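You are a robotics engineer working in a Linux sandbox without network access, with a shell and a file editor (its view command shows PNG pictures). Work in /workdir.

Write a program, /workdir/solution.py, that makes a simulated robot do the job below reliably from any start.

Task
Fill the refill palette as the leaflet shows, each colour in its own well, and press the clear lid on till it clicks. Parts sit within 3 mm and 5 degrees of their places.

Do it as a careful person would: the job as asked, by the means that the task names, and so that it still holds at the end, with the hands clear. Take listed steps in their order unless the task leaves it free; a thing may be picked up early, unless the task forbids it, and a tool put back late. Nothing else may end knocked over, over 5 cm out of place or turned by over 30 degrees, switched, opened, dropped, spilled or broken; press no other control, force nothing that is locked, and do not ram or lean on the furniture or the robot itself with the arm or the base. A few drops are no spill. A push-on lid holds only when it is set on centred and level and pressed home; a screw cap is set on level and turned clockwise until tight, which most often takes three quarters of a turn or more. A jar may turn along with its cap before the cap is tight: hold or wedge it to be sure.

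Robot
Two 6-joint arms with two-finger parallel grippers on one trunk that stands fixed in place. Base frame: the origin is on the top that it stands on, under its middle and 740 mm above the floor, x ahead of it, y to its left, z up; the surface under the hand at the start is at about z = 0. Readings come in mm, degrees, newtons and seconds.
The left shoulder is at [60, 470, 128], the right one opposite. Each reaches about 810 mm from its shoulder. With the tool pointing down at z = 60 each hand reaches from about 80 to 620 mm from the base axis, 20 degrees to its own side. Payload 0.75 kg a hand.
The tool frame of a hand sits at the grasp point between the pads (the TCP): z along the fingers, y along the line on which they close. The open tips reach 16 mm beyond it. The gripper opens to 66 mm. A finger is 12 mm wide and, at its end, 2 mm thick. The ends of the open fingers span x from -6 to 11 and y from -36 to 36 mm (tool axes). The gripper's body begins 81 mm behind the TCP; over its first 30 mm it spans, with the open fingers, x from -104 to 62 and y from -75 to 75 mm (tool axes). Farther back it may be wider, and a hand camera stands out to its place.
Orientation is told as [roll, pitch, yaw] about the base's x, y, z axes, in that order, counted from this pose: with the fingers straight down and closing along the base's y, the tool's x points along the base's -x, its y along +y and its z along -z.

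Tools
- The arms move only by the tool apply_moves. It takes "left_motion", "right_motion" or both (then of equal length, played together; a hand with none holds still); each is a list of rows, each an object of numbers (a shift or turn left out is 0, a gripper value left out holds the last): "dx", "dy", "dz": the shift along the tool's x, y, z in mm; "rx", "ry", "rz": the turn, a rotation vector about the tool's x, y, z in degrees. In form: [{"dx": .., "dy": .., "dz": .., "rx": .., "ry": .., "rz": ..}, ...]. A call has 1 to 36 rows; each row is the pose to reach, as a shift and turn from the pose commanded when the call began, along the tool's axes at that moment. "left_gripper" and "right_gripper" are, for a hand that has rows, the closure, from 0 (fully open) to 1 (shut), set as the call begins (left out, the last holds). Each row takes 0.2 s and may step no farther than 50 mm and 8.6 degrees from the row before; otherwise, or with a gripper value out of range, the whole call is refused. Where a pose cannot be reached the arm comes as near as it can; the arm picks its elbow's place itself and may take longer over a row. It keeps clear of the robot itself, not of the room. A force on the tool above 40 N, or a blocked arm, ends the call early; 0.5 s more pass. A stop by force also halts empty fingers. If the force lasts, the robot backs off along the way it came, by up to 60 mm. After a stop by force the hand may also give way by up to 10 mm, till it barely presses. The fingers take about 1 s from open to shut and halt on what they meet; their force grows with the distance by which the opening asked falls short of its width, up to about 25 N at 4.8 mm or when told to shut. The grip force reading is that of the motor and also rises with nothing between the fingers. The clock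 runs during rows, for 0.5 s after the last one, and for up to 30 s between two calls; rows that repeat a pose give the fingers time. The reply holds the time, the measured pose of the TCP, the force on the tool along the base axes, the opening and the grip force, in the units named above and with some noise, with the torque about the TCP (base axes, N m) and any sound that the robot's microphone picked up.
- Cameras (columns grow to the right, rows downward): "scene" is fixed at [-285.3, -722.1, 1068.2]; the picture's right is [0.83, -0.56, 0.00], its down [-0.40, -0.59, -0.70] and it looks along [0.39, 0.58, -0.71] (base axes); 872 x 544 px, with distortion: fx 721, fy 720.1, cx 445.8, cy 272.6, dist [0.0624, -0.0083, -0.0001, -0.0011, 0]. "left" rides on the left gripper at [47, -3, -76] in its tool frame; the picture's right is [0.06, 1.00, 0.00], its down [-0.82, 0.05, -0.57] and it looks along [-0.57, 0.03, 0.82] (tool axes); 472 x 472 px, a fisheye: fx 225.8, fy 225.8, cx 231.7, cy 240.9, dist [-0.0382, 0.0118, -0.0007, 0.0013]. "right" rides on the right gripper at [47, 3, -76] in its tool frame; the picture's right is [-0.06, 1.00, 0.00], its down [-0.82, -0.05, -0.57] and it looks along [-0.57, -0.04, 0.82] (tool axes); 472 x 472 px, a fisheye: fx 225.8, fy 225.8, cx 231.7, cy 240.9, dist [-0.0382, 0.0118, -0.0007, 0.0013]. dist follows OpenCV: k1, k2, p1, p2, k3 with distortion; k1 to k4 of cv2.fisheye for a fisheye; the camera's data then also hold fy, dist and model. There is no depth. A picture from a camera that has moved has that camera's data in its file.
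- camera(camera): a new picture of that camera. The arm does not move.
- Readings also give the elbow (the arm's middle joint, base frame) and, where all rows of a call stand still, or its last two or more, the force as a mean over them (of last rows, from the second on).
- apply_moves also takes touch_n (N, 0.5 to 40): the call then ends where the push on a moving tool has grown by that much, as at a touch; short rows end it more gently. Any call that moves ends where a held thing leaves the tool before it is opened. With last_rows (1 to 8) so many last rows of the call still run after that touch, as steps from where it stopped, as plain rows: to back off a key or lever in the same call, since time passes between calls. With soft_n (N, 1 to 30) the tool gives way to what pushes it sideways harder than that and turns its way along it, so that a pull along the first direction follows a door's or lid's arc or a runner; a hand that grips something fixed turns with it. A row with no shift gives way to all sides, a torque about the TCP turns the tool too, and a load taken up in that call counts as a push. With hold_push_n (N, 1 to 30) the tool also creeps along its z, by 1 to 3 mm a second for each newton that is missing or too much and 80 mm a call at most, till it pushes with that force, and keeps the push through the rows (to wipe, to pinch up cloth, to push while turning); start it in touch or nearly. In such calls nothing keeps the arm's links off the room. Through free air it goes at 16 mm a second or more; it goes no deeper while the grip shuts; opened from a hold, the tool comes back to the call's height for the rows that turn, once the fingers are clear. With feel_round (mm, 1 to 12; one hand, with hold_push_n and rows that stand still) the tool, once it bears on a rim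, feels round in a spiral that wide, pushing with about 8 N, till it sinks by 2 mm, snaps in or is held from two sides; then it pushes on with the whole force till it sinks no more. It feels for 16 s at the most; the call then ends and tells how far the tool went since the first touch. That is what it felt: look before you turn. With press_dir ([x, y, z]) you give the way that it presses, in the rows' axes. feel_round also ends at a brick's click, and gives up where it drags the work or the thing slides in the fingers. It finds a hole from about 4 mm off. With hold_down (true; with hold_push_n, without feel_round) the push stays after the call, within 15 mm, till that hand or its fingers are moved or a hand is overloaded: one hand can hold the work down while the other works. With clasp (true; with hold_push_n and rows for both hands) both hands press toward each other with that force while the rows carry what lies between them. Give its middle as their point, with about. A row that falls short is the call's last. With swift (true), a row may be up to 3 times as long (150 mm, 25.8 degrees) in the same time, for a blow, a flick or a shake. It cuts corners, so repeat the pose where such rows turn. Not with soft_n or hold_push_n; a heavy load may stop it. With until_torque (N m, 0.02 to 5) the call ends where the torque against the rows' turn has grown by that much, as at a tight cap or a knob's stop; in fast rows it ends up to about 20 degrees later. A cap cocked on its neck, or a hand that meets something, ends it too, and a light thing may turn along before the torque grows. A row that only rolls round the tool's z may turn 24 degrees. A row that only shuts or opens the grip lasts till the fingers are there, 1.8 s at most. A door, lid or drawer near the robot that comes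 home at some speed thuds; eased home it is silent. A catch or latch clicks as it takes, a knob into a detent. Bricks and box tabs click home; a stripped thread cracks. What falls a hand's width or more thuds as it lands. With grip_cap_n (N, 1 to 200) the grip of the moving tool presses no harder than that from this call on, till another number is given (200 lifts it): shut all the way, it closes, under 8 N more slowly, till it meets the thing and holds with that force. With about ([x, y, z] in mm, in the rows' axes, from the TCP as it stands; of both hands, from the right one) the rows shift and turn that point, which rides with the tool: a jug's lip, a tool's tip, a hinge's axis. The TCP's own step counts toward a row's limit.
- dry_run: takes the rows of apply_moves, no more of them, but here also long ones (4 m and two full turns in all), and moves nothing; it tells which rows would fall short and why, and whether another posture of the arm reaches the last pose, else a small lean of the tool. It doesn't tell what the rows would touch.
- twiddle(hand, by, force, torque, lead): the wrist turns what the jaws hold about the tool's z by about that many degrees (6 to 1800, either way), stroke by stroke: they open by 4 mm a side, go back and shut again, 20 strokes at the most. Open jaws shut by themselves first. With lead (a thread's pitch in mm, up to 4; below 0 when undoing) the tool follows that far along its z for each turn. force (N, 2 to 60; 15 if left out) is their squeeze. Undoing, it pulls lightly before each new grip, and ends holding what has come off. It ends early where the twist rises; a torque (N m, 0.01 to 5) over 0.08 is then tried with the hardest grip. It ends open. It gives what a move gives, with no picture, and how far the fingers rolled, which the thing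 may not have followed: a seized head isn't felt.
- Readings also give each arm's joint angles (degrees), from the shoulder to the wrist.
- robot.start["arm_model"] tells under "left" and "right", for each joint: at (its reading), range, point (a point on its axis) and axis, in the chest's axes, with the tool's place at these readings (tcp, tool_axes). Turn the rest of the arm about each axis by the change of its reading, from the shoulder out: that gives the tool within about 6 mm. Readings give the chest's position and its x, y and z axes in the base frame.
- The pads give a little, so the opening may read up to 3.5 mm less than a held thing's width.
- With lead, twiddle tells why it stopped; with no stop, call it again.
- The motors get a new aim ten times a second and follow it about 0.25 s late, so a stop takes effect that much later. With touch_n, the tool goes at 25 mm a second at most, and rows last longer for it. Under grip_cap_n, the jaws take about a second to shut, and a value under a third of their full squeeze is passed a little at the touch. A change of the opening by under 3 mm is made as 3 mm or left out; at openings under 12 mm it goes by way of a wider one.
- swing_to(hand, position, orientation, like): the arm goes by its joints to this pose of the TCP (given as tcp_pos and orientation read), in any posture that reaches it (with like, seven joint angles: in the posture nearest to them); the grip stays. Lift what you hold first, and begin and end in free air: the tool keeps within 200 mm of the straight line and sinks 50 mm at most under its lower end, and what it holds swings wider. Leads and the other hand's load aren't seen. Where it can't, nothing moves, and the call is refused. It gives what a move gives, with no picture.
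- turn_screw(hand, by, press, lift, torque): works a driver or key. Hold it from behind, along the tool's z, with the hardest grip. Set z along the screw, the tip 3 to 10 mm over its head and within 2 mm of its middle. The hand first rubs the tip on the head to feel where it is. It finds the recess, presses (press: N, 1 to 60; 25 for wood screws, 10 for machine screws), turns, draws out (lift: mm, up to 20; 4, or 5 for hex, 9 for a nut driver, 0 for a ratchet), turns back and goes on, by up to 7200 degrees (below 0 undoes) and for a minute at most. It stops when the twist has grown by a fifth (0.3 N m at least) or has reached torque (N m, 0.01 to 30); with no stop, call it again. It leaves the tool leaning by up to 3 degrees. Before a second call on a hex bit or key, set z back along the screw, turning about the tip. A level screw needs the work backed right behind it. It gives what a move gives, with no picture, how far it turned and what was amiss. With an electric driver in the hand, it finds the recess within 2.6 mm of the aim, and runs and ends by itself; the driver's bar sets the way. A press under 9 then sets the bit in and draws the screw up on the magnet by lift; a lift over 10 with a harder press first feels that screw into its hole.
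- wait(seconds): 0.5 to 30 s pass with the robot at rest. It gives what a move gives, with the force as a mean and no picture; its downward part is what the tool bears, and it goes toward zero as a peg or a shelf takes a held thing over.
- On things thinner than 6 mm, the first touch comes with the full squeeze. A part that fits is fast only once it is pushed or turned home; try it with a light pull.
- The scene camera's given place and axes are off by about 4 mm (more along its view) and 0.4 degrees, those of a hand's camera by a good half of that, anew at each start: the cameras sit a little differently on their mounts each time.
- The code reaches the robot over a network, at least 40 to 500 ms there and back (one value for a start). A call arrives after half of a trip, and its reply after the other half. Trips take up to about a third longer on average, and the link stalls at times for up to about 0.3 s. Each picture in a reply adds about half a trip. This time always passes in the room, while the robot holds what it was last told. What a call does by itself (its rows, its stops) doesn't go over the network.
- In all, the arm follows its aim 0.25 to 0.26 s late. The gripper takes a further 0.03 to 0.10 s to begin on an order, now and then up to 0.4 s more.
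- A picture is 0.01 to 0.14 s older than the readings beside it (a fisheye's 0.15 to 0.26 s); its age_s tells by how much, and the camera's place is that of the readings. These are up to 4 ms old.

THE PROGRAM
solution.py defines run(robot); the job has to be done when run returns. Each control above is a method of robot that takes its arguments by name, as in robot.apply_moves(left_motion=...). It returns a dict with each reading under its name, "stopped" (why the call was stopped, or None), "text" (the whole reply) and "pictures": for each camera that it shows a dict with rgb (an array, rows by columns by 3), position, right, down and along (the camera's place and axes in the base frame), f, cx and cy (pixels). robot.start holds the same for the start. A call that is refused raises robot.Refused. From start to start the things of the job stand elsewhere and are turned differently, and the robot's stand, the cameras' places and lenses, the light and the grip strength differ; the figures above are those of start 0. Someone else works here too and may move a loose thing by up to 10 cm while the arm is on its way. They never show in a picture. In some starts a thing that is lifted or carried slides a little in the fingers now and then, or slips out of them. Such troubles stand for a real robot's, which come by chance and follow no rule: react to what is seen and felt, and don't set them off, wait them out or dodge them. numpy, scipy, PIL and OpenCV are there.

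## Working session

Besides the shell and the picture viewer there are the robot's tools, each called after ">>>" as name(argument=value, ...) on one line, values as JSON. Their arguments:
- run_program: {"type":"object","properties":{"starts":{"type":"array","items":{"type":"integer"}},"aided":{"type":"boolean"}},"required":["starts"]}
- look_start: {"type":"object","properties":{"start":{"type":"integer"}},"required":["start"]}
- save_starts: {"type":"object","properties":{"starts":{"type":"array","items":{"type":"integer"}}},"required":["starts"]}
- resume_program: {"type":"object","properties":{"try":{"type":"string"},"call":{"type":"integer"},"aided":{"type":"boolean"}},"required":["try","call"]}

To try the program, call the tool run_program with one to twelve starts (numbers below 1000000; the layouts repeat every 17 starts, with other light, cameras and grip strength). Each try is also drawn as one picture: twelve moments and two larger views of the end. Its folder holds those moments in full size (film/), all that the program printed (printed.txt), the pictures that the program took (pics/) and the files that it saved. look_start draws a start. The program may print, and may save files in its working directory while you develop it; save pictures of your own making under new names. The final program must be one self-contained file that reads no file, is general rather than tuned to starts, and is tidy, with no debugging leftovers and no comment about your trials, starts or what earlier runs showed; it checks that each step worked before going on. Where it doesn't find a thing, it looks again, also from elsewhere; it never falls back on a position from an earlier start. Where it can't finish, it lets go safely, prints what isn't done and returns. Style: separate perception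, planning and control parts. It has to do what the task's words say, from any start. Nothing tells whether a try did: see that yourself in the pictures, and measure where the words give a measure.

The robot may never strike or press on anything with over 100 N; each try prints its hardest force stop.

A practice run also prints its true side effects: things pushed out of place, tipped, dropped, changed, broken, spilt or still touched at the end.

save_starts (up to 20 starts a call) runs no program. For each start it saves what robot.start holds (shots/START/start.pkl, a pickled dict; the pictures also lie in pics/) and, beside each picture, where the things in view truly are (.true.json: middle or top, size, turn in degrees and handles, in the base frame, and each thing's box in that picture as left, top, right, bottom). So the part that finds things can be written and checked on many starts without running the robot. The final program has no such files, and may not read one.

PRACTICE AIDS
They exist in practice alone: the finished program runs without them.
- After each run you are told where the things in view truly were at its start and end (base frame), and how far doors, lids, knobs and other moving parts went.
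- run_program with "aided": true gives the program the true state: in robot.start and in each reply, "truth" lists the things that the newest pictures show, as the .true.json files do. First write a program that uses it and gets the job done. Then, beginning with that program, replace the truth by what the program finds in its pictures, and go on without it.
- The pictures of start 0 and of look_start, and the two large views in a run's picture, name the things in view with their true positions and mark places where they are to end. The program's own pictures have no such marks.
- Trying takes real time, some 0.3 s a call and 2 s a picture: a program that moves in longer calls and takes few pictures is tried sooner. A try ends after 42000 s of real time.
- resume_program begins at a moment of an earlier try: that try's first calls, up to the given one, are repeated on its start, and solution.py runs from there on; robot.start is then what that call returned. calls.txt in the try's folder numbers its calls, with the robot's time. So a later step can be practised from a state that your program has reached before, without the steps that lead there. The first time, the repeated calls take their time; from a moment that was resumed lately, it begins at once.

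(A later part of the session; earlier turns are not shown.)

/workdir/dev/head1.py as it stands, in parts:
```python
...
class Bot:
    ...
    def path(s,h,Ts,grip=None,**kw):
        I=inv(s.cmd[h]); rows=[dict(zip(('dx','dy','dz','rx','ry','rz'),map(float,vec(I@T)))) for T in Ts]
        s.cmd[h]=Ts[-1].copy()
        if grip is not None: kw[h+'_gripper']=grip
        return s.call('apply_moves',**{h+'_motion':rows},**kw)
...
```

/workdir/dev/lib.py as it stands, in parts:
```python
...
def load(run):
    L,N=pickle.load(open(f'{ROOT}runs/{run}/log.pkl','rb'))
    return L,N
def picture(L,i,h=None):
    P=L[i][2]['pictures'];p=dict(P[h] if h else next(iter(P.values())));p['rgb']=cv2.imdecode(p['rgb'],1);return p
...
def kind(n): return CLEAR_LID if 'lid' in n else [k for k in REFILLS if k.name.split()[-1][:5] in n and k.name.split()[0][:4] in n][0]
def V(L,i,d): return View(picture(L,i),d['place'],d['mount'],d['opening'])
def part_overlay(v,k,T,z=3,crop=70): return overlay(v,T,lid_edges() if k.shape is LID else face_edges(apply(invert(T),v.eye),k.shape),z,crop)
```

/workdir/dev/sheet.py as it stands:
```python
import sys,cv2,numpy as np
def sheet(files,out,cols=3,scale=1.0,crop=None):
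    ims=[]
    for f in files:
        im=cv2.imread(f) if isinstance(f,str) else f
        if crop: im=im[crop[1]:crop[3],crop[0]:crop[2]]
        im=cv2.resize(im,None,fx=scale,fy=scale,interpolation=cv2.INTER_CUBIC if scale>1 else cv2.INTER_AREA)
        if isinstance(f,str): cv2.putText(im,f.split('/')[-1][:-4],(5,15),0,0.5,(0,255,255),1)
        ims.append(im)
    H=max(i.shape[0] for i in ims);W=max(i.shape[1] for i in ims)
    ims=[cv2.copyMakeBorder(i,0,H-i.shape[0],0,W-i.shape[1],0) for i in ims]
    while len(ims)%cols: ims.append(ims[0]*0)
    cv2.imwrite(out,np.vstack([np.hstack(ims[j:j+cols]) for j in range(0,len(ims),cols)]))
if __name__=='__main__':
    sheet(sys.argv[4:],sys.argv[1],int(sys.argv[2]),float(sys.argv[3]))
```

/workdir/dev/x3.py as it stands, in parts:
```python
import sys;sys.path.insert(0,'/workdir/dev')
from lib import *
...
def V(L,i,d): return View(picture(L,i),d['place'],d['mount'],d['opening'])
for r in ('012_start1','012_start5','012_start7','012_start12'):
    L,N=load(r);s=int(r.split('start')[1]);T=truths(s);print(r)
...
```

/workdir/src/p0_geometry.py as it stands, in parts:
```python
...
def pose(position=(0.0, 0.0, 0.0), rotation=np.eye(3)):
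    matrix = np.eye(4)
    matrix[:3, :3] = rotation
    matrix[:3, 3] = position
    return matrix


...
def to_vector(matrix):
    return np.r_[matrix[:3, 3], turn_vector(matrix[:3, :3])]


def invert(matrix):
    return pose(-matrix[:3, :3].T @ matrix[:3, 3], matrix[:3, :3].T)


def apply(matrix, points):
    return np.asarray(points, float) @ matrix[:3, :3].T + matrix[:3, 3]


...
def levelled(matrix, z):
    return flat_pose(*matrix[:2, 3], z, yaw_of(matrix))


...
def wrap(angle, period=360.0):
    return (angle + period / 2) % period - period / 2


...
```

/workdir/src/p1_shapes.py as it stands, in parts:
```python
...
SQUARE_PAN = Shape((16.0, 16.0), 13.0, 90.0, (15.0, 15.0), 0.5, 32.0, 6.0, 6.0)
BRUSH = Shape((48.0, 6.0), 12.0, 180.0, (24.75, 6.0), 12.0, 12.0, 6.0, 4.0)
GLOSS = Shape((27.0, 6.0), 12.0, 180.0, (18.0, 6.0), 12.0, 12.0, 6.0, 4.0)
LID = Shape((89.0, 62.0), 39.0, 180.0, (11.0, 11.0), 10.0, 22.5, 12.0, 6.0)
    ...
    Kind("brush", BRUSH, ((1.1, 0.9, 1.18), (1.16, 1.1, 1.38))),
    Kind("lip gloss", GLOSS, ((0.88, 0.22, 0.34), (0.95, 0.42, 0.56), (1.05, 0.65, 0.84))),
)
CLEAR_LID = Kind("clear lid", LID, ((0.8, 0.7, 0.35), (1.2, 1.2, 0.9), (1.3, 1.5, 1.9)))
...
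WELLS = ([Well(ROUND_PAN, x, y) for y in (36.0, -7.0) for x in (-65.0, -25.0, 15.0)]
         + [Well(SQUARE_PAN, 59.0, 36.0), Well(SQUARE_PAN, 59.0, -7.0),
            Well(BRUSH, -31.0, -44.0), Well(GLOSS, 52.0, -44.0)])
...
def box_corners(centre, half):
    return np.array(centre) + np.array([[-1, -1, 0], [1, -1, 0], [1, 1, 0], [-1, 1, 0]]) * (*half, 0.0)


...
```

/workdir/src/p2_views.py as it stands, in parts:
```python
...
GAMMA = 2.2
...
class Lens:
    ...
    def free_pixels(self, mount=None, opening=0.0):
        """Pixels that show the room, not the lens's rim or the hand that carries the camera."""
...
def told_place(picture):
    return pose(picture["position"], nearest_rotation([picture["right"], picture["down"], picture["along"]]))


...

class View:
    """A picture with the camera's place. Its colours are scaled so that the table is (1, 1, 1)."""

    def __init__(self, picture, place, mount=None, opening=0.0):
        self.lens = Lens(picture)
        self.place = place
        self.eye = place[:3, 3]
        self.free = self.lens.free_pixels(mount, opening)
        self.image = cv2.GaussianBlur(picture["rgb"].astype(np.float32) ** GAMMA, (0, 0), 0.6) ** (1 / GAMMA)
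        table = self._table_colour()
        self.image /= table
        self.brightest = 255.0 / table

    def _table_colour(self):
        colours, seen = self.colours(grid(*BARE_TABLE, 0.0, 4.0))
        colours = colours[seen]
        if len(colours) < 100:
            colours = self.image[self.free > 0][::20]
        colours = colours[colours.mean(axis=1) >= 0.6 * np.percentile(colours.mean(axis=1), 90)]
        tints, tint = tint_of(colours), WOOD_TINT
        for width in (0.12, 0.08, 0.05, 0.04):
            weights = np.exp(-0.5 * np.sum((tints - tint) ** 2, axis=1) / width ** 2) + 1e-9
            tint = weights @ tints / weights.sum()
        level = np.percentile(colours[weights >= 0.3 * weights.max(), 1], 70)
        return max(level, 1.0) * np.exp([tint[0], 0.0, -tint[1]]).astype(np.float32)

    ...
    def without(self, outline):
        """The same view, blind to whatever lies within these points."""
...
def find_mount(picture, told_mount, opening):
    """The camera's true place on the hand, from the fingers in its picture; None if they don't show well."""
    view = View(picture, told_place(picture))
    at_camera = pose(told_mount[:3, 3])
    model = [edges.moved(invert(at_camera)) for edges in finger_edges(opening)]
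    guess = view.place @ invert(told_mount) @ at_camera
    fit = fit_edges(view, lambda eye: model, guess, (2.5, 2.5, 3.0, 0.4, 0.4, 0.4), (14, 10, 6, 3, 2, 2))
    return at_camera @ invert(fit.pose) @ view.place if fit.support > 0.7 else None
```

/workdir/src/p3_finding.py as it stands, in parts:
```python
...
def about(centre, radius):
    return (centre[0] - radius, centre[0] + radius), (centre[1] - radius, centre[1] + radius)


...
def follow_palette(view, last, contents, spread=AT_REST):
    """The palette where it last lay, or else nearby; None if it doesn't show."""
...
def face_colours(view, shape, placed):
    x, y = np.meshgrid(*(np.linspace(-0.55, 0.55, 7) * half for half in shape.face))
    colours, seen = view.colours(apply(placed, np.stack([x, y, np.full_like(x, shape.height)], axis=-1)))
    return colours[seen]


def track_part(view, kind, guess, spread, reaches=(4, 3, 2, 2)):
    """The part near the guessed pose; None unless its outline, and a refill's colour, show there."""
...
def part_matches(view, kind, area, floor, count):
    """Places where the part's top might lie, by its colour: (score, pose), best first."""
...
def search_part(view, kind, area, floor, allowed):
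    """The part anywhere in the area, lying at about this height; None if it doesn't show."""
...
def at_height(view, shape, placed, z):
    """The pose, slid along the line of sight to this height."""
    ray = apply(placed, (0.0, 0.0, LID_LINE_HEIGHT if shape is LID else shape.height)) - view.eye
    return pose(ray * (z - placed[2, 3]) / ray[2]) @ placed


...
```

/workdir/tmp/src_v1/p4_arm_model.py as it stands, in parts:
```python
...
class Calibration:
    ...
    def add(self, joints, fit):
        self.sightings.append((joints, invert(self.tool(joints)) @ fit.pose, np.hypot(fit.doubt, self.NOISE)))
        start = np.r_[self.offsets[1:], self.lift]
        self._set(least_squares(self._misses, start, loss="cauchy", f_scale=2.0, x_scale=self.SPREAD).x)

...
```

```bash
cd /workdir && python3 - <<'P'
s=open('src/p1_shapes.py').read()
s=s.replace("(24.75, 6.0), 12.0","(24.4, 5.7), 12.0").replace("(18.0, 6.0), 12.0","(18.2, 5.5), 12.0")
s=s.replace("((0.88, 0.22, 0.34), (0.95, 0.42, 0.56), (1.05, 0.65, 0.84))","((0.88, 0.22, 0.34), (0.7, 0.1, 0.18), (0.95, 0.42, 0.56), (1.05, 0.65, 0.84))")
open('src/p1_shapes.py','w').write(s)
s=open('src/p2_views.py').read()
old=s[s.index('class View:'):s.index('    def _table_colour')]
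new='''class View:
    """A picture with the camera's place. Its colours are scaled so that the table is (1, 1, 1).

    tables collects the table's colour from each picture of one camera; their median is used.
    """

    def __init__(self, picture, place, tables, mount=None, opening=0.0):
        self.lens = Lens(picture)
        self.place = place
        self.eye = place[:3, 3]
        self.free = self.lens.free_pixels(mount, opening)
        self.image = cv2.GaussianBlur(picture["rgb"].astype(np.float32) ** GAMMA, (0, 0), 0.6) ** (1 / GAMMA)
        tables.append(self._table_colour())
        self.image /= np.median(tables, axis=0)
        self.brightest = 255.0 / np.median(tables, axis=0)

'''
s=s.replace(old,new).replace("view = View(picture, told_place(picture))","view = View(picture, told_place(picture), [])")
open('src/p2_views.py','w').write(s)
s=open('dev/lib.py').read()
s=s.replace("def V(L,i,d): return View(picture(L,i),d['place'],d['mount'],d['opening'])","""_TB={}
def V(L,i,d):
    h=next(iter(L[i][2]['pictures']));key=(id(L),len(L),h)
    if key not in _TB:
        _TB[key]=[]
        for j in [j for j,l in enumerate(L) if l[0]=='camera' and h in l[2]['pictures']][:4]: p=picture(L,j);View(p,told_place(p),_TB[key])
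    return View(picture(L,i),d['place'],_TB[key],d['mount'],d['opening'])
def SV(p): return View(p,told_place(p),[])""")
open('dev/lib.py','w').write(s)
P
cat > dev/x7.py <<'P'
# held-part tracking and palette fit with mask and landmarks
import sys;sys.path.insert(0,'/workdir/dev')
from lib import *
ORDER=['cream','gold','brown','teal','purple','black','pink','orange','brush','gloss']
for r in ('012_start1','012_start5','012_start12'):
    L,N=load(r);print(r);seated={};pal=None
    for i,tag,d in N:
        if tag=='cal': pal=levelled(d['pal'],0);continue
        if tag not in('shut','lifted','carry25','carry13','in','after'): continue
        k=kind(d['part']);v=V(L,i,d);w=WELLS[[n in k.name for n in ORDER].index(True)]
        cont=([x for x in WELLS if x not in seated],list(seated.values()))
        if tag=='shut': line=k.name[:6];held=d['held'];ref=None
        if tag!='after':
            f=track_part(v,k,d['tool']@held,IN_HAND,(6,4,3,2,2))
            if f is None: line+=' |%s none'%tag[:1]
            else:
                e=to_vector(invert(d['tool']@held)@f.pose);e2=to_vector(invert(d['tool']@held)@at_height(v,k.shape,f.pose,(d['tool']@held)[2,3]))
                line+=' |%s z%4.1f xy%4.1f %4.1f s%.2f'%(tag[-2:],e[2],e2[0],e2[1],f.support)
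            if tag.startswith('carry'):
                P=d['tool']@held;out=np.vstack([box_corners((0,0,z),np.add(k.shape.half,1.5)) for z in (0,k.shape.height)])
                fp=follow_palette(v.without(apply(P,out)),pal,cont)
                line+=' P'+(' none' if fp is None else '%s %.2f %d'%(to_vector(invert(pal)@fp.pose)[[0,1,2,5]].round(1),fp.support,fp.count))
                if fp: pal=fp.pose
        else:
            cont=([x for x in cont[0] if x!=w],cont[1]);fp=follow_palette(v,pal,cont)
            if fp: pal=fp.pose
            g=pal@pose((w.x,w.y,14-k.shape.seat_depth));f=track_part(v,k,g,(2,2,1,1,1,3))
            if f: seated[w]=(k.shape,invert(pal)@at_height(v,k.shape,f.pose,g[2,3]))
            print(line,'| after',fp and round(fp.support,2),f and to_vector(invert(g)@f.pose)[[0,1,2,5]].round(1))
P
python3 dev/x3.py | cut -c1-140 | grep -E "012|NO|lip|brush|brown"; python3 dev/x7.py
```

```text
012_start1
012_start1
cream  |ut z 4.6 xy 0.1 -0.5 s0.75 |ed z 5.3 xy-0.4 -0.7 s0.85 |25 z 4.9 xy 0.7 -0.3 s0.81 P[ 0.1 -0.1  0.4  0. ] 0.64 198 |13 z 5.5 xy 0.5 -0.4 s0.81 P[ 0.4 -0.   0.4 -0. ] 0.74 207 |in z 6.1 xy 0.4 -0.5 s0.94 | after 0.83 None
gold e |ut z 1.7 xy 0.1 -0.1 s0.94 |ed z 1.8 xy 0.2 -0.1 s0.88 |25 z 3.9 xy 0.5 -0.4 s0.91 P[ 0.3  1.  -0.4 -0. ] 0.76 286 |13 z 3.6 xy 0.6 -0.4 s0.78 P[-0.1 -0.2  0.1  0.1] 0.78 251 |in z 4.4 xy 0.4 -0.5 s1.00 | after 0.67 [-0.4  0.1  0.3 -0. ]
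teal e |ut z 2.0 xy 0.0 -0.0 s0.97 |ed z 2.2 xy-0.0 -0.0 s0.94 |25 z 3.2 xy-0.3 -0.3 s0.91 P[ 0.7 -0.8  0.5 -0.2] 0.85 240 |13 z 2.4 xy 0.1 -0.1 s0.82 P[-0.5  0.7 -0.1  0.1] 0.86 214 |in z 4.8 xy 0.3 -0.6 s0.97 | after 0.82 [-0.2  0.2  0.2 -0. ]
purple |ut z 2.0 xy 0.7 -0.6 s0.79 |ed z 2.6 xy 0.4 -0.6 s0.82 |25 z 7.9 xy 0.7 -0.4 s1.00 P[ 0.2  1.9 -0.   0. ] 0.81 285 |13 z 7.7 xy 0.7 -0.3 s0.90 P[-0.3 -1.5  0.1 -0.1] 0.78 262 |in z 8.0 xy 0.8 -0.3 s1.00 | after 0.84 [ 0.3  0.   0.4 -0. ]
black  |ut z 2.1 xy-0.2 -0.2 s0.76 |ed z 2.9 xy-0.2 -0.3 s0.82 |25 z 0.6 xy-0.4 -0.2 s0.91 P[-0.9 -0.3 -0.1  0.1] 0.76 272 |13 z 0.7 xy-0.5 -0.2 s0.88 P[-0.2 -0.2  0.1 -0.1] 0.73 195 |in z 2.1 xy-0.3 -0.2 s0.88 | after 0.86 [-0.4  0.1  0.6 -0. ]
orange |ut z 0.9 xy-0.9 -0.0 s0.85 |ed z 0.2 xy-1.1 -0.2 s0.89 |25 z 1.8 xy-1.7 -0.3 s0.87 P[-1.  -0.3  0.8  0. ] 0.77 190 |13 z 1.8 xy-1.8 -0.3 s0.86 P[ 0.4  0.3  0.6 -0.1] 0.80 172 |in z 0.9 xy-0.9 -0.2 s0.96 | after 0.88 [ 0.3  0.1  0.7 -0.3]
pink b |ut z 2.3 xy 0.3 -1.1 s0.92 |ed z 3.1 xy 0.4 -1.2 s0.76 |25 z 4.2 xy 0.6 -1.7 s0.88 P[-0.2 -0.6 -0.   0.2] 0.70 242 |13 z 6.0 xy 0.1 -1.4 s0.66 P[-0.2 -0.3  0.1 -0.1] 0.66 197 |in z 4.4 xy 0.1 -1.7 s0.88 | after 0.72 [-0.2 -0.2  0.2 -0.3]
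brush |ut z-1.0 xy-1.8  0.7 s0.84 |ed z-4.5 xy-1.4  0.2 s0.94 |25 z-2.9 xy-1.3  0.2 s0.94 P[-0.3 -0.7  0.3 -0.1] 0.79 179 |13 z-3.0 xy-1.3  0.2 s0.90 P[-0.1  0.3  0.1 -0. ] 0.78 155 |in z-3.3 xy-1.2  0.2 s0.94 | after 0.84 [-1.3 -0.  -0.6 -0.3]
012_start5
cream  |ut z-1.4 xy 0.1  0.3 s0.69 |ed z-1.7 xy 0.3  0.1 s0.74 |25 z 0.4 xy 0.1  0.8 s0.79 P[ 0.3 -0.1  0.2  0. ] 0.80 209 |13 z 2.0 xy-0.7  0.4 s0.91 P[0.1 0.2 0.2 0.1] 0.77 185 |in z 2.0 xy-0.5  0.3 s0.88 | after 0.87 [-0.1 -0.4  1.2 -0. ]
gold e |ut z-0.9 xy 0.2 -0.2 s0.92 |ed z 0.5 xy 0.2 -0.3 s0.80 |25 z 0.2 xy-0.3  0.1 s0.74 P[-0.2  0.2 -0.9 -0. ] 0.68 222 |13 z 0.9 xy-0.2  0.3 s0.85 P[-0.1 -0.1  0.  -0. ] 0.65 202 |in z 1.9 xy-0.2  0.5 s0.85 | after 0.8 [-0.4  0.2  0.5 -0. ]
brown  |ut z-0.8 xy 0.8 -0.2 s0.92 |ed z 0.1 xy 0.6 -0.4 s0.89 |25 z 2.0 xy 0.7  0.0 s0.88 P[-0.6  0.7  0.  -0.1] 0.67 216 |13 z 0.4 xy 0.6  0.3 s0.75 P[ 0.1 -0.2 -0.3 -0. ] 0.64 195 |in z 0.6 xy 0.3  0.2 s0.78 | after 0.74 [ 0.2 -0.1  0.8 -0. ]
teal e |ut z 0.5 xy-0.4  0.6 s0.85 |ed z 1.0 xy-0.5  0.5 s0.88 |25 z 1.7 xy-0.5  0.2 s0.80 P[ 0.3 -0.3  0.4 -0. ] 0.65 177 |13 z 1.0 xy-0.7  0.3 s0.82 P[0.1 0.1 0.2 0.1] 0.62 142 |in z 1.7 xy-0.2  1.0 s0.76 | after 0.75 [ 0.4  0.4  0.7 -0. ]
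purple |ut z-0.2 xy 0.4 -0.3 s0.71 |ed z-0.9 xy 0.5 -0.6 s0.65 |25 z 1.4 xy 0.1 -0.2 s0.85 P[-0.2  0.  -0.5 -0.1] 0.62 205 |13 z 0.9 xy 0.3 -0.1 s0.88 P[ 0.2 -0.   0.3  0. ] 0.65 198 |in z 3.4 xy 0.0  0.1 s0.97 | after 0.67 [-0.1  0.4  0.5 -0. ]
black  |ut z 4.5 xy-0.2  0.1 s0.94 |ed z 5.5 xy-0.4  0.0 s0.94 |25 z 1.8 xy-0.0  0.1 s0.88 P[-0.7  0.4 -0.5 -0. ] 0.73 248 |13 z 1.6 xy-0.1  0.1 s0.91 P[ 0.1 -0.1  0.4  0.1] 0.63 184 |in z 1.4 xy-0.1  0.2 s0.89 | after 0.64 [ 0.   0.4  0.9 -0. ]
orange |ut z 1.8 xy-0.0 -0.3 s0.88 |ed z 1.4 xy-0.1 -0.8 s0.89 |25 z 1.5 xy 0.2 -0.6 s0.94 P[-0.  -0.2  0.4 -0.1] 0.64 200 |13 z 2.6 xy 0.5 -0.4 s0.73 P[-0.1  0.1  0.3  0. ] 0.58 180 |in z 3.1 xy 0.6 -0.3 s0.92 | after 0.61 [-0.3  0.4  0.7  0.1]
pink b |ut z 1.3 xy-0.2 -0.1 s0.83 |ed z 1.1 xy-0.5 -0.1 s0.92 |25 z 2.1 xy 0.2  0.1 s0.86 P[-0.2  0.4  0.4 -0.2] 0.68 235 |13 z 1.9 xy 0.1  0.1 s0.84 P[-0.1 -0.3  0.1  0.1] 0.66 201 |in z 2.7 xy 0.3  0.0 s0.92 | after 0.77 [-0.1  0.5  0.3  0.1]
012_start12
cream  |ut z 1.9 xy 0.3 -0.5 s0.66 |ed z 2.2 xy 0.1 -0.7 s0.84 |25 z 5.8 xy-0.1 -1.0 s0.87 P[ 0.7 -0.3 -0.4  0.2] 0.86 254 |13 z 3.4 xy 0.3 -0.3 s0.62 P[-0.3 -0.2 -0.1 -0.1] 0.87 223 |in z 5.1 xy 0.2 -0.6 s0.84 | after 0.87 None
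gold e |ut z 0.4 xy 0.2 -0.1 s0.91 |ed z 0.5 xy 0.4 -0.1 s0.88 |25 z 2.1 xy-0.3 -0.5 s0.91 P[-0.9 -0.5 -0.3  0.1] 0.78 299 |13 z 0.3 xy-0.1 -0.1 s0.80 P[-0.1  0.3  0.3  0. ] 0.68 222 |in z 1.2 xy 0.2  0.0 s0.76 | after 0.82 [-0.3 -0.1 -0.3  0. ]
brown  |ut z 2.5 xy 0.1 -0.3 s0.79 |ed z 2.9 xy 0.1 -0.3 s0.79 |25 z 2.2 xy 0.6 -0.4 s0.97 P[-0.9 -0.1  0.6  0.1] 0.73 283 |13 z 2.0 xy 0.7 -0.4 s0.79 P[-0.1 -0.1 -0.2  0. ] 0.70 241 |in z-0.1 xy 0.1 -0.1 s0.97 | after 0.86 [ 0.5  0.1 -0.1  0. ]
teal e |ut z-0.3 xy-0.2  0.0 s0.97 |ed z 0.5 xy-0.3 -0.0 s0.88 |25 z 0.2 xy-0.3 -0.1 s0.97 P[ 1.3  0.3 -0.7 -0.1] 0.79 249 |13 z-0.2 xy-0.3 -0.1 s1.00 P[ 0.  -0.1  0.1  0. ] 0.73 175 |in z-1.1 xy 0.0  0.1 s0.91 | after 0.81 [ 0.3  0.4 -0.1  0. ]
purple |ut z 3.2 xy 1.1 -0.7 s0.88 |ed z 3.6 xy 1.1 -0.7 s0.76 |25 z 2.4 xy 1.1 -0.7 s0.97 P[-1.  -0.2  0.6  0.1] 0.72 245 |13 z 2.4 xy 1.1 -0.6 s0.97 P[ 0.2 -0.4 -0.1 -0.1] 0.70 224 |in z 2.3 xy 1.1 -0.7 s0.97 | after 0.74 [-0.1 -0.1 -0.2  0. ]
black  |ut z 3.6 xy 0.1  0.0 s0.88 |ed z 4.6 xy-0.1 -0.1 s0.88 |25 z 0.9 xy-0.0 -0.2 s0.94 P[-2.1 -0.8  0.4  0.1] 0.78 273 |13 z 0.5 xy 0.0 -0.2 s1.00 P[ 0.8  0.2 -0.2  0.1] 0.83 256 |in z 0.3 xy 0.1 -0.2 s1.00 | after 0.63 [ 0.4  0.  -0.1  0. ]
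orange |ut z 1.6 xy-0.3 -0.0 s0.92 |ed z 1.5 xy-0.5 -0.0 s0.70 |25 z 1.9 xy-0.3 -0.3 s0.90 P[ 0.2  0.1  0.9 -0.1] 0.72 176 |13 z 1.7 xy-0.3 -0.3 s0.90 P[ 0.  -0.3 -0.2 -0.1] 0.70 157 |in z 2.0 xy-0.6 -0.3 s0.94 | after 0.83 [ 2.4  0.3  0.7 -1.2]
pink b |ut z 1.4 xy 0.0 -0.2 s0.96 |ed z 1.9 xy 0.0 -0.3 s0.81 |25 z 5.3 xy 0.6 -0.7 s0.96 P[-0.2  0.5  0.3 -0.1] 0.70 250 |13 z 1.9 xy-0.2  0.2 s0.82 P[ 0.2  0.2 -0.2  0.1] 0.67 213 |in z 3.1 xy 0.3  0.0 s0.96 | after 0.82 [ 0.5  0.4 -0.9 -0.4]Traceback (most recent call last):
  File "/workdir/dev/x3.py", line 13, in <module>
    k=kind(d['part']);v=V(L,i,d);t=[t for n,t in T.items() if k.name.split()[-1][:5] in n and k.name.split()[0][:4] in n][0]
                        ~^^^^^^^
  File "/workdir/dev/x3.py", line 6, in V
    def V(L,i,d): return View(picture(L,i),d['place'],d['mount'],d['opening'])
                         ~~~~^^^^^^^^^^^^^^^^^^^^^^^^^^^^^^^^^^^^^^^^^^^^^^^^^
  File "/workdir/src/p2_views.py", line 80, in __init__
    self.free = self.lens.free_pixels(mount, opening)
                ~~~~~~~~~~~~~~~~~~~~~^^^^^^^^^^^^^^^^
  File "/workdir/src/p2_views.py", line 46, in free_pixels
    pixels = self.project(apply(invert(mount), rim * (1, side, 1)))
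                                ~~~~~~^^^^^^^
  File "/workdir/src/p0_geometry.py", line 45, in invert
    return pose(-matrix[:3, :3].T @ matrix[:3, 3], matrix[:3, :3].T)
                 ~~~~~~^^^^^^^^
TypeError: 'float' object is not subscriptable
```

```bash
cd /workdir && sed -i '/^def V(L,i,d)/d;/^def kind/d' dev/x3.py && python3 dev/x3.py | cut -c1-140 | grep -E "012|NO|lip|brush|brown"
cat > dev/x8.py <<'P'
# lid search and tracking
import sys;sys.path.insert(0,'/workdir/dev')
from lib import *
import time
ims=[]
for r in [f'{a}_start{s}' for a in ('013','014') for s in (1,5,8,12)]:
    L,N=load(r);print(r)
    for i,tag,d in N:
        if not tag.startswith('lid'): continue
        v=V(L,i,d)
        if tag in('lid_high','lid_look','lid_hover','lid_down'):
            G=d['lid'];t0=time.time()
            m=part_matches(v,CLEAR_LID,about(G[:3,3],130),8.,5)
            f=search_part(v,CLEAR_LID,about(G[:3,3],130),8.,lambda g:True)
            c=face_colours(v,LID,G)
            def e(p): x=to_vector(invert(G)@p);x[5]=wrap(x[5],180);return x.round(1)
            print('  ',tag,[(round(s,2),int(np.linalg.norm(g[:2,3]-G[:2,3]))) for s,g in m],f and (e(f.pose),round(f.support,2),f.count,np.round(f.shares,1)),'col',np.median(c,0),'t %.1f'%(time.time()-t0))
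            if r[:3]=='013' and tag!='lid_down': ims.append(part_overlay(v,CLEAR_LID,f.pose if f else G,1,None))
        elif 'held' in d and r[:3]=='014':
            G=d['tool']@d['held'];f=track_part(v,CLEAR_LID,G,IN_HAND)
            print('  ',tag,f and (to_vector(invert(G)@f.pose).round(1),round(f.support,2),f.count,np.round(f.shares,1)))
sheet(ims,'tmp/a.png',3)
P
python3 dev/x8.py
```

```text
012_start1
brush   fl 0 look z  -1.1 s 0.93 n 102 t 0.1 | hover z  -0.4 s 0.66 n 73 dz 0.5| cross z  -0.4 wood 1 1 | down  -1.7 s 0.73
012_start5
brown   fl 4 look z  -2.2 s 0.75 n 36 t 0.0 | hover z  -1.7 s 0.75 n 36 dz 0.8| cross z  -0.0 wood 0 0 | down  -2.0 s 0.69
brush   fl 0 look z  -0.3 s 1.00 n 110 t 0.1 | hover z   0.3 s 0.97 n 107 dz 0.5| cross z   0.8 wood 1 1 | down   0.1 s 0.90
012_start7
brown   fl 4 look z   0.4 s 1.00 n 48 t 0.0 | hover z   1.6 s 0.90 n 43 dz 0.7| cross z  -1.3 wood 0 0 | down   1.2 s 0.90
012_start12
brown   fl 4 look z   0.8 s 1.00 n 48 t 0.0 | hover z   2.4 s 0.85 n 41 dz 0.8| cross z   1.2 wood 0 0 | down   3.3 s 0.92
013_start1
   lid_high [(0.36, 1), (0.32, 126), (0.31, 61), (0.3, 41), (0.28, 26)] (array([-0.7,  1.1, -0.5, -0.4, -0.1, -0.1]), np.float64(0.67), 253, array([1. , 0.3, 1. , 0.1, 0.6, 0.8, 0.9, 1. ])) col [1.14 1.41 1.73] t 1.1
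   lid_look [(0.28, 119), (0.27, 4), (0.27, 32), (0.23, 45), (0.21, 129)] (array([-1.5,  1.1,  0.3, -0.2, -0.2, -0.1]), np.float64(0.69), 261, array([1. , 0.1, 1. , 0.4, 0.8, 0.5, 1. , 1. ])) col [1.23 1.49 1.6 ] t 0.8
   lid_hover [(0.27, 134), (0.27, 2), (0.25, 46), (0.23, 129), (0.18, 122)] (array([-0.5,  0.7,  0.8,  0.3, -0.2,  0.2]), np.float64(0.81), 238, array([1. , 1. , 1. , 0.5, 1. , 0.9, 1. , 0.5])) col [0.49 0.42 0.27] t 0.7
   lid_high [(0.45, 2), (0.34, 65), (0.33, 124), (0.31, 36), (0.29, 25)] (array([-1.3,  0.6, -1.2, -0.2,  0. , -0.1]), np.float64(0.73), 274, array([0.8, 0.7, 1. , 0.2, 0.6, 0.9, 0.8, 1. ])) col [1.15 1.43 1.91] t 0.5
   lid_look [(0.39, 2), (0.28, 27), (0.19, 58), (0.18, 14), (0.14, 39)] (array([-1.9,  1.5, -0.5, -0.2,  0.1, -0.1]), np.float64(0.79), 205, array([0.8, 0.9, 0. , 0.5, 0.6, 1. , 0. , 0.9])) col [1.14 1.42 1.72] t 0.2
   lid_hover [(0.33, 118), (0.26, 54), (0.24, 2), (0.21, 126), (0.17, 42)] (array([-1.1,  1. ,  0.1, -0.5,  0.4, -0.1]), np.float64(0.87), 276, array([1. , 0.9, 0.9, 0.5, 0.7, 1. , 1. , 1. ])) col [0.57 0.5  0.3 ] t 0.6
   lid_down [(0.24, 53), (0.19, 2), (0.13, 69)] (array([-54.7,   1.3,   0.2,  -0.1,   0. ,  -0.2]), np.float64(0.76), 133, array([0. , 1. , 0. , 0.8, 0.2, 1. , 0. , 0.9])) col [0.31 0.26 0.15] t 0.4
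013_start5
   lid_high [(0.24, 131), (0.22, 42), (0.2, 27), (0.2, 60), (0.17, 21)] (array([-33.3,   1.5,  -2.3,   0. ,   0.2,   0.6]), np.float64(0.43), 162, array([0. , 0.1, 0. , 0.8, 0. , 0.8, 0.8, 0.6])) col [1.21 1.39 1.25] t 1.0
   lid_look [(0.23, 2), (0.21, 32), (0.17, 45), (0.16, 130), (0.16, 20)] (array([ 0.1,  2. , -0.4,  0.1,  0.1,  0.3]), np.float64(0.74), 280, array([1. , 0.3, 1. , 0.3, 0.9, 0.8, 0.9, 1. ])) col [1.19 1.27 1.01] t 1.0
   lid_hover [(0.37, 100), (0.28, 141), (0.28, 110), (0.23, 0), (0.22, 127)] (array([-0.1,  1.5,  0.2,  0.2,  0.1,  0.2]), np.float64(0.78), 232, array([0.9, 1. , 1. , 0.5, 1. , 1. , 1. , 0.5])) col [0.59 0.52 0.33] t 0.8
   lid_high [(0.52, 125), (0.25, 2), (0.23, 62), (0.22, 39), (0.22, 25)] (array([-1. ,  1.7, -1.7, -0.2,  0.3,  0.3]), np.float64(0.83), 311, array([1. , 0.8, 1. , 0.5, 0.6, 1. , 0.9, 0.9])) col [1.24 1.49 1.52] t 0.8
   lid_look [(0.32, 2), (0.19, 27), (0.19, 95), (0.13, 59), (0.12, 91)] (array([-0.8,  1.9, -0.5, -0.2,  0.1,  0.2]), np.float64(0.86), 226, array([0.9, 1. , 0. , 0.7, 0.6, 1. , 0. , 1. ])) col [1.22 1.36 1.11] t 0.2
   lid_hover [(0.52, 118), (0.31, 133), (0.22, 90), (0.2, 83), (0.18, 54)] (array([-56. ,   1.8,  -0. ,  -0.2,  -0. ,   0.2]), np.float64(0.6), 133, array([0. , 0.9, 0. , 0.8, 0.2, 0.8, 0. , 0.8])) col [0.65 0.59 0.37] t 0.9
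   lid_down [(0.24, 123), (0.19, 2), (0.16, 53), (0.16, 69), (0.13, 43)] (array([-0.4,  2.2, -0. , -0.4, -0.2,  0.3]), np.float64(0.88), 231, array([1. , 1. , 0.9, 1. , 0. , 1. , 1. , 1. ])) col [0.52 0.46 0.3 ] t 0.5
013_start8
   lid_high [(0.31, 133), (0.25, 118), (0.24, 23), (0.23, 24), (0.22, 41)] (array([17.7,  6.2,  6.8,  0.1, -0.1,  0.8]), np.float64(0.47), 177, array([0. , 0. , 0. , 0.8, 0.9, 0.9, 0. , 0.8])) col [1.1  1.26 1.59] t 0.9
   lid_look [(0.22, 25), (0.22, 132), (0.21, 23), (0.19, 36), (0.18, 42)] (array([15.1,  6.5,  6. ,  0.1,  0. ,  0.8]), np.float64(0.46), 161, array([0. , 0. , 0. , 0.7, 1. , 0.8, 0. , 0.8])) col [1.09 1.25 1.43] t 0.9
   lid_hover [(0.39, 99), (0.31, 145), (0.29, 108), (0.23, 132), (0.23, 118)] (array([-64.9, 124.9,   0.4,  -0.1,   0.1,   0.8]), np.float64(0.34), 75, array([0. , 0. , 0. , 1. , 0.2, 0.3, 0. , 0.9])) col [0.69 0.62 0.41] t 1.0
   lid_high [(0.5, 119), (0.27, 23), (0.27, 128), (0.26, 65), (0.24, 5)] (array([ 0.6,  3.5, -2.2,  0.4, -0.1,  0.7]), np.float64(0.86), 323, array([0.8, 0.8, 0.8, 0.9, 0.6, 1. , 0.8, 0.9])) col [1.09 1.25 1.55] t 0.9
   lid_look [(0.23, 23), (0.2, 7), (0.17, 57), (0.16, 35), (0.14, 86)] (array([ 0.4,  3. , -2.1,  0.2,  0.2,  0.9]), np.float64(0.82), 221, array([0.9, 0.9, 0. , 0.7, 0.5, 1. , 0. , 0.9])) col [1.09 1.24 1.51] t 0.4
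   lid_hover [(0.57, 114), (0.37, 123), (0.2, 56), (0.2, 21), (0.19, 81)] (array([-57.7,   2.2,  -1.4,  -0.2,   0. ,   0.9]), np.float64(0.55), 123, array([0. , 0.8, 0. , 0.7, 0.1, 0.8, 0. , 0.7])) col [0.64 0.6  0.45] t 0.9
   lid_down [(0.2, 104), (0.18, 53), (0.14, 67), (0.14, 69), (0.13, 79)] (array([-52.8,   1.7,  -0.9,  -0.4,   0. ,   1. ]), np.float64(0.7), 124, array([0. , 1. , 0. , 0.9, 0.1, 0.9, 0. , 0.6])) col [0.38 0.37 0.25] t 0.7
013_start12
   lid_high [(0.3, 131), (0.29, 62), (0.28, 24), (0.27, 41), (0.24, 1)] (array([ 0.4,  0.3, -0.4,  0.2,  0.2,  0.5]), np.float64(0.65), 246, array([1. , 0.1, 1. , 0.1, 0.7, 0.7, 0.9, 1. ])) col [1.3  1.56 1.87] t 0.8
   lid_look [(0.37, 129), (0.25, 32), (0.22, 45), (0.21, 25), (0.2, 20)] (array([-20.6,  -0. ,  -0.9,   0.1,   0. ,   0.4]), np.float64(0.39), 145, array([0. , 0.2, 0. , 0.7, 0. , 0.3, 1. , 0.7])) col [1.28 1.52 1.64] t 0.8
   lid_hover [(0.29, 133), (0.27, 1), (0.27, 100), (0.25, 147), (0.23, 44)] (array([-0.7,  0.1,  0.8,  0.3,  0.3,  0.3]), np.float64(0.77), 226, array([1. , 1. , 1. , 0.5, 1. , 0.9, 1. , 0.3])) col [0.75 0.66 0.42] t 1.0
   lid_high [(0.44, 118), (0.31, 64), (0.28, 3), (0.28, 23), (0.27, 38)] (array([ 0.3, -0.1, -1.4,  0.2,  0.3,  0.3]), np.float64(0.79), 296, array([1. , 0.9, 1. , 0.1, 0.6, 0.9, 0.9, 1. ])) col [1.24 1.51 1.89] t 0.9
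   lid_look [(0.23, 27), (0.2, 11), (0.19, 58), (0.18, 1)] (array([-0. , -0.3, -0.7,  0.3,  0.2,  0.2]), np.float64(0.85), 220, array([1. , 0.9, 0. , 0.7, 0.5, 0.9, 0. , 1. ])) col [1.23 1.44 1.5 ] t 0.7
   lid_hover [(0.51, 114), (0.28, 2), (0.24, 54), (0.23, 121), (0.15, 42)] (array([-0.7,  0.1,  0.1,  0.5,  0.1,  0.4]), np.float64(0.88), 279, array([1. , 0.9, 0.9, 0.8, 0.5, 1. , 1. , 1. ])) col [0.55 0.47 0.28] t 0.4
   lid_down [(0.22, 0), (0.2, 54), (0.13, 69)] (array([-0.6,  0.4,  0.5,  0.4,  0.2,  0.5]), np.float64(0.92), 237, array([1. , 0.9, 1. , 1. , 0.3, 1. , 1. , 1. ])) col [0.37 0.32 0.18] t 0.2
014_start1
   lid_look [(0.29, 118), (0.27, 33), (0.25, 4), (0.24, 44), (0.22, 129)] (array([-1.4,  1.3,  0.7, -0.3, -0.1, -0.1]), np.float64(0.69), 260, array([1. , 0.2, 1. , 0.4, 0.7, 0.5, 1. , 1. ])) col [1.11 1.37 1.49] t 0.8
   lid_hover [(0.29, 1), (0.27, 132), (0.26, 46), (0.21, 129), (0.17, 103)] (array([ 0.6, -1.2,  1.4,  0.3,  0.1,  0.1]), np.float64(0.84), 249, array([1. , 1. , 1. , 0.8, 1. , 1. , 1. , 0.4])) col [0.59 0.5  0.33] t 0.5
   lid_down [(0.24, 1), (0.22, 42), (0.2, 94), (0.2, 92), (0.18, 113)] (array([ 0.2, -0.1,  1.2,  0.2,  0.1,  0.1]), np.float64(0.96), 244, array([1. , 1. , 1. , 0.9, 1. , 0.9, 1. , 0.9])) col [0.61 0.52 0.33] t 0.2
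   lid_shut (array([ 0.2, -0.2,  1.2,  0. , -0.2, -0. ]), np.float64(0.96), 231, array([1. , 0.9, 1. , 1. , 1. , 0.9, 1. , 1. ]))
   lid_lifted (array([ 0.1,  0.3, -0.1, -0.2, -0. ,  0. ]), np.float64(0.61), 147, array([0.2, 0.9, 0. , 0. , 0.5, 0.7, 1. , 1. ]))
   lid_carry (array([-0.1,  0.4, -0.4, -0. , -0.2,  0. ]), np.float64(0.63), 151, array([0.5, 0.3, 0.1, 0. , 1. , 1. , 1. , 0.9]))
   lid_carry (array([-0.4,  0.3, -0.4, -0. , -0.4,  0.1]), np.float64(0.61), 145, array([0.3, 0.3, 0.1, 0. , 1. , 1. , 1. , 1. ]))
   lid_wait (array([-0.5,  0.5, -0.3,  0.1, -0.4,  0.1]), np.float64(0.62), 150, array([0. , 0.5, 0.1, 0.1, 1. , 1. , 1. , 0.9]))
   lid_on (array([ 0.6,  0.5,  3. ,  1.2, -0.3,  0.2]), np.float64(0.42), 101, array([0. , 0.4, 0.1, 0.1, 0.4, 0.5, 1. , 1. ]))
   lid_pressed None
   lid_pulled (array([ 1.1, -1.2,  3.4,  0.1,  0.3, -0.3]), np.float64(0.41), 100, array([0.3, 0.1, 0. , 0. , 0.2, 1. , 1. , 0.2]))
014_start5
   lid_look [(0.31, 3), (0.2, 95), (0.19, 27), (0.14, 59), (0.12, 39)] (array([-0.9,  2.7, -0.5, -0.1,  0.1,  0.2]), np.float64(0.86), 232, array([0.9, 1. , 0. , 0.6, 0.6, 1. , 0. , 1. ])) col [1.21 1.37 1.11] t 0.2
   lid_hover [(0.47, 117), (0.25, 133), (0.21, 87), (0.2, 1), (0.17, 54)] (array([-0. , -0.4,  0. ,  0.3,  0.3, -0.1]), np.float64(0.86), 273, array([1. , 1. , 0.8, 0.7, 0.4, 1. , 1. , 1. ])) col [0.56 0.49 0.31] t 0.9
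   lid_down [(0.24, 128), (0.2, 1), (0.16, 54)] (array([ 0.1, -0.4,  0.3, -0.3, -0.1,  0. ]), np.float64(0.85), 224, array([1. , 1. , 0.8, 1. , 0. , 1. , 1. , 0.9])) col [0.47 0.42 0.26] t 0.4
   lid_shut (array([0.2, 0. , 0.2, 0.1, 0.2, 0. ]), np.float64(0.91), 223, array([0.9, 1. , 1. , 1. , 1. , 1. , 0. , 1. ]))
   lid_lifted (array([ 0.4,  1.2,  2. , -0.3, -0.6,  0.2]), np.float64(0.67), 165, array([0.9, 1. , 0. , 0. , 0.9, 1. , 1. , 0.4]))
   lid_carry (array([-0.3,  0.1,  1.5, -0.1, -1.3,  0. ]), np.float64(0.45), 109, array([0.2, 0. , 0.2, 0.1, 1. , 0.7, 1. , 0.5]))
   lid_carry (array([-0.3,  0.2,  1.5, -0.1, -1.3,  0.1]), np.float64(0.42), 102, array([0.1, 0. , 0. , 0.1, 1. , 0.8, 1. , 0.4]))
   lid_wait (array([-0.3,  0.5,  1.6, -0.4, -1.2,  0.3]), np.float64(0.43), 107, array([0.1, 0. , 0. , 0.2, 1. , 0.9, 1. , 0.4]))
   lid_on (array([ 1.7,  1.3,  0.3, -0.8, -0.3, -0.5]), np.float64(0.45), 111, array([0.8, 0.3, 0.1, 0.1, 0.2, 0.5, 1. , 0.7]))
   lid_pressed None
   lid_pulled None
014_start8
   lid_look [(0.23, 24), (0.22, 24), (0.2, 131), (0.19, 36), (0.19, 43)] (array([-15.2,   5.6,   6.3,   0.3,  -0.2,   0.7]), np.float64(0.42), 152, array([0. , 0. , 0. , 0.5, 0.1, 0.9, 0.9, 0.8])) col [1.1  1.26 1.45] t 0.8
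   lid_hover [(0.41, 96), (0.31, 150), (0.29, 105), (0.25, 138), (0.24, 120)] (array([-70.4, 123.1,   0.2,  -0.1,  -0.4,  -0.3]), np.float64(0.36), 77, array([0. , 0. , 0. , 1. , 0.3, 0.4, 0. , 1. ])) col [0.72 0.64 0.43] t 0.8
   lid_down [(0.2, 23), (0.19, 23), (0.18, 94), (0.18, 91), (0.15, 106)] None col [0.59 0.52 0.37] t 0.9
   lid_shut (array([ 0.2, -1. , -0.4, -0.1,  0.1,  0.1]), np.float64(0.82), 196, array([1. , 1. , 1. , 1. , 0.6, 0.4, 1. , 1. ]))
   lid_lifted (array([-2.3,  0.7,  2.7,  0.6, -0.6,  0. ]), np.float64(0.63), 150, array([0. , 0.8, 0. , 0. , 1. , 0.7, 1. , 1. ]))
   lid_carry (array([-0.7,  0.4, -0.4, -0.2, -0.7,  0.1]), np.float64(0.68), 162, array([0.7, 0.5, 0.1, 0. , 1. , 1. , 1. , 1. ]))
   lid_carry (array([-0.6,  0.4, -0.3, -0.4, -0.6, -0.1]), np.float64(0.5), 119, array([0.2, 0.6, 0.1, 0.1, 1. , 0.3, 1. , 1. ]))
   lid_wait (array([-0.3,  0.3, -0.2, -0.2, -0.3,  0.1]), np.float64(0.58), 139, array([0. , 0.8, 0. , 0.2, 1. , 0.5, 1. , 1. ]))
   lid_on (array([ 0.8, -0.3,  3.8,  0.9,  0.1,  1. ]), np.float64(0.35), 83, array([0.6, 0.2, 0. , 0. , 0. , 0.3, 1. , 1. ]))
   lid_pressed (array([-0.2,  2.5,  1.7,  0.1, -0. , -0.1]), np.float64(0.45), 106, array([0.7, 0.5, 0. , 0. , 0.2, 0.8, 0. , 0.8]))
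   lid_pulled (array([-0.2,  2.3,  1.6,  0.3, -0. , -0. ]), np.float64(0.41), 96, array([0.8, 0.4, 0. , 0. , 0.2, 0.8, 0. , 0.7]))
014_start12
   lid_look [(0.26, 26), (0.21, 4), (0.21, 57), (0.15, 42), (0.15, 38)] (array([-1. ,  3.3, -0.7,  0.5,  0.1,  0.3]), np.float64(0.86), 231, array([1. , 1. , 0. , 0.5, 0.6, 1. , 0. , 1. ])) col [1.29 1.58 1.98] t 0.5
   lid_hover [(0.56, 115), (0.25, 2), (0.24, 122), (0.24, 54), (0.17, 83)] (array([-0.8, -0.2,  0.3, -0.6, -0.1, -0. ]), np.float64(0.89), 282, array([1. , 0.9, 0.9, 0.8, 0.5, 1. , 1. , 1. ])) col [0.51 0.44 0.26] t 0.7
   lid_down [(0.21, 53), (0.18, 2), (0.15, 70), (0.13, 65)] (array([-0.9, -0.1,  0.5,  0.5,  0.1,  0.1]), np.float64(0.9), 234, array([1. , 0.9, 0.9, 1. , 0.2, 1. , 1. , 1. ])) col [0.38 0.33 0.19] t 0.4
   lid_shut (array([-1.1,  0. ,  0.6,  0.4, -0.3,  0. ]), np.float64(0.93), 226, array([1. , 1. , 1. , 1. , 1. , 1. , 0.2, 1. ]))
   lid_lifted (array([ 0.4,  0.2, -0. , -0. ,  0.1,  0. ]), np.float64(0.74), 180, array([0.9, 1. , 0.3, 0. , 1. , 1. , 0.4, 1. ]))
   lid_carry (array([ 0.2, -0.1, -0. ,  0. ,  0.3, -0.1]), np.float64(0.55), 133, array([0.1, 0.1, 1. , 0.1, 1. , 1. , 0.1, 1. ]))
   lid_carry (array([ 0.2, -0.1,  0.1, -0. ,  0.1, -0.1]), np.float64(0.48), 116, array([0. , 0. , 0. , 0. , 1. , 1. , 0.6, 1. ]))
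   lid_wait (array([ 0.3,  0.6,  1.8, -0.2, -1. ,  0.3]), np.float64(0.43), 103, array([0.1, 0. , 0. , 0.3, 1. , 1. , 1. , 0.1]))
   lid_on (array([-2.9,  2.6, -1.7, -0.9, -0.7,  0.7]), np.float64(0.36), 90, array([0.2, 0.2, 0. , 0.5, 0.9, 0.7, 0.2, 0. ]))
   lid_pressed None
   lid_pulled None
```

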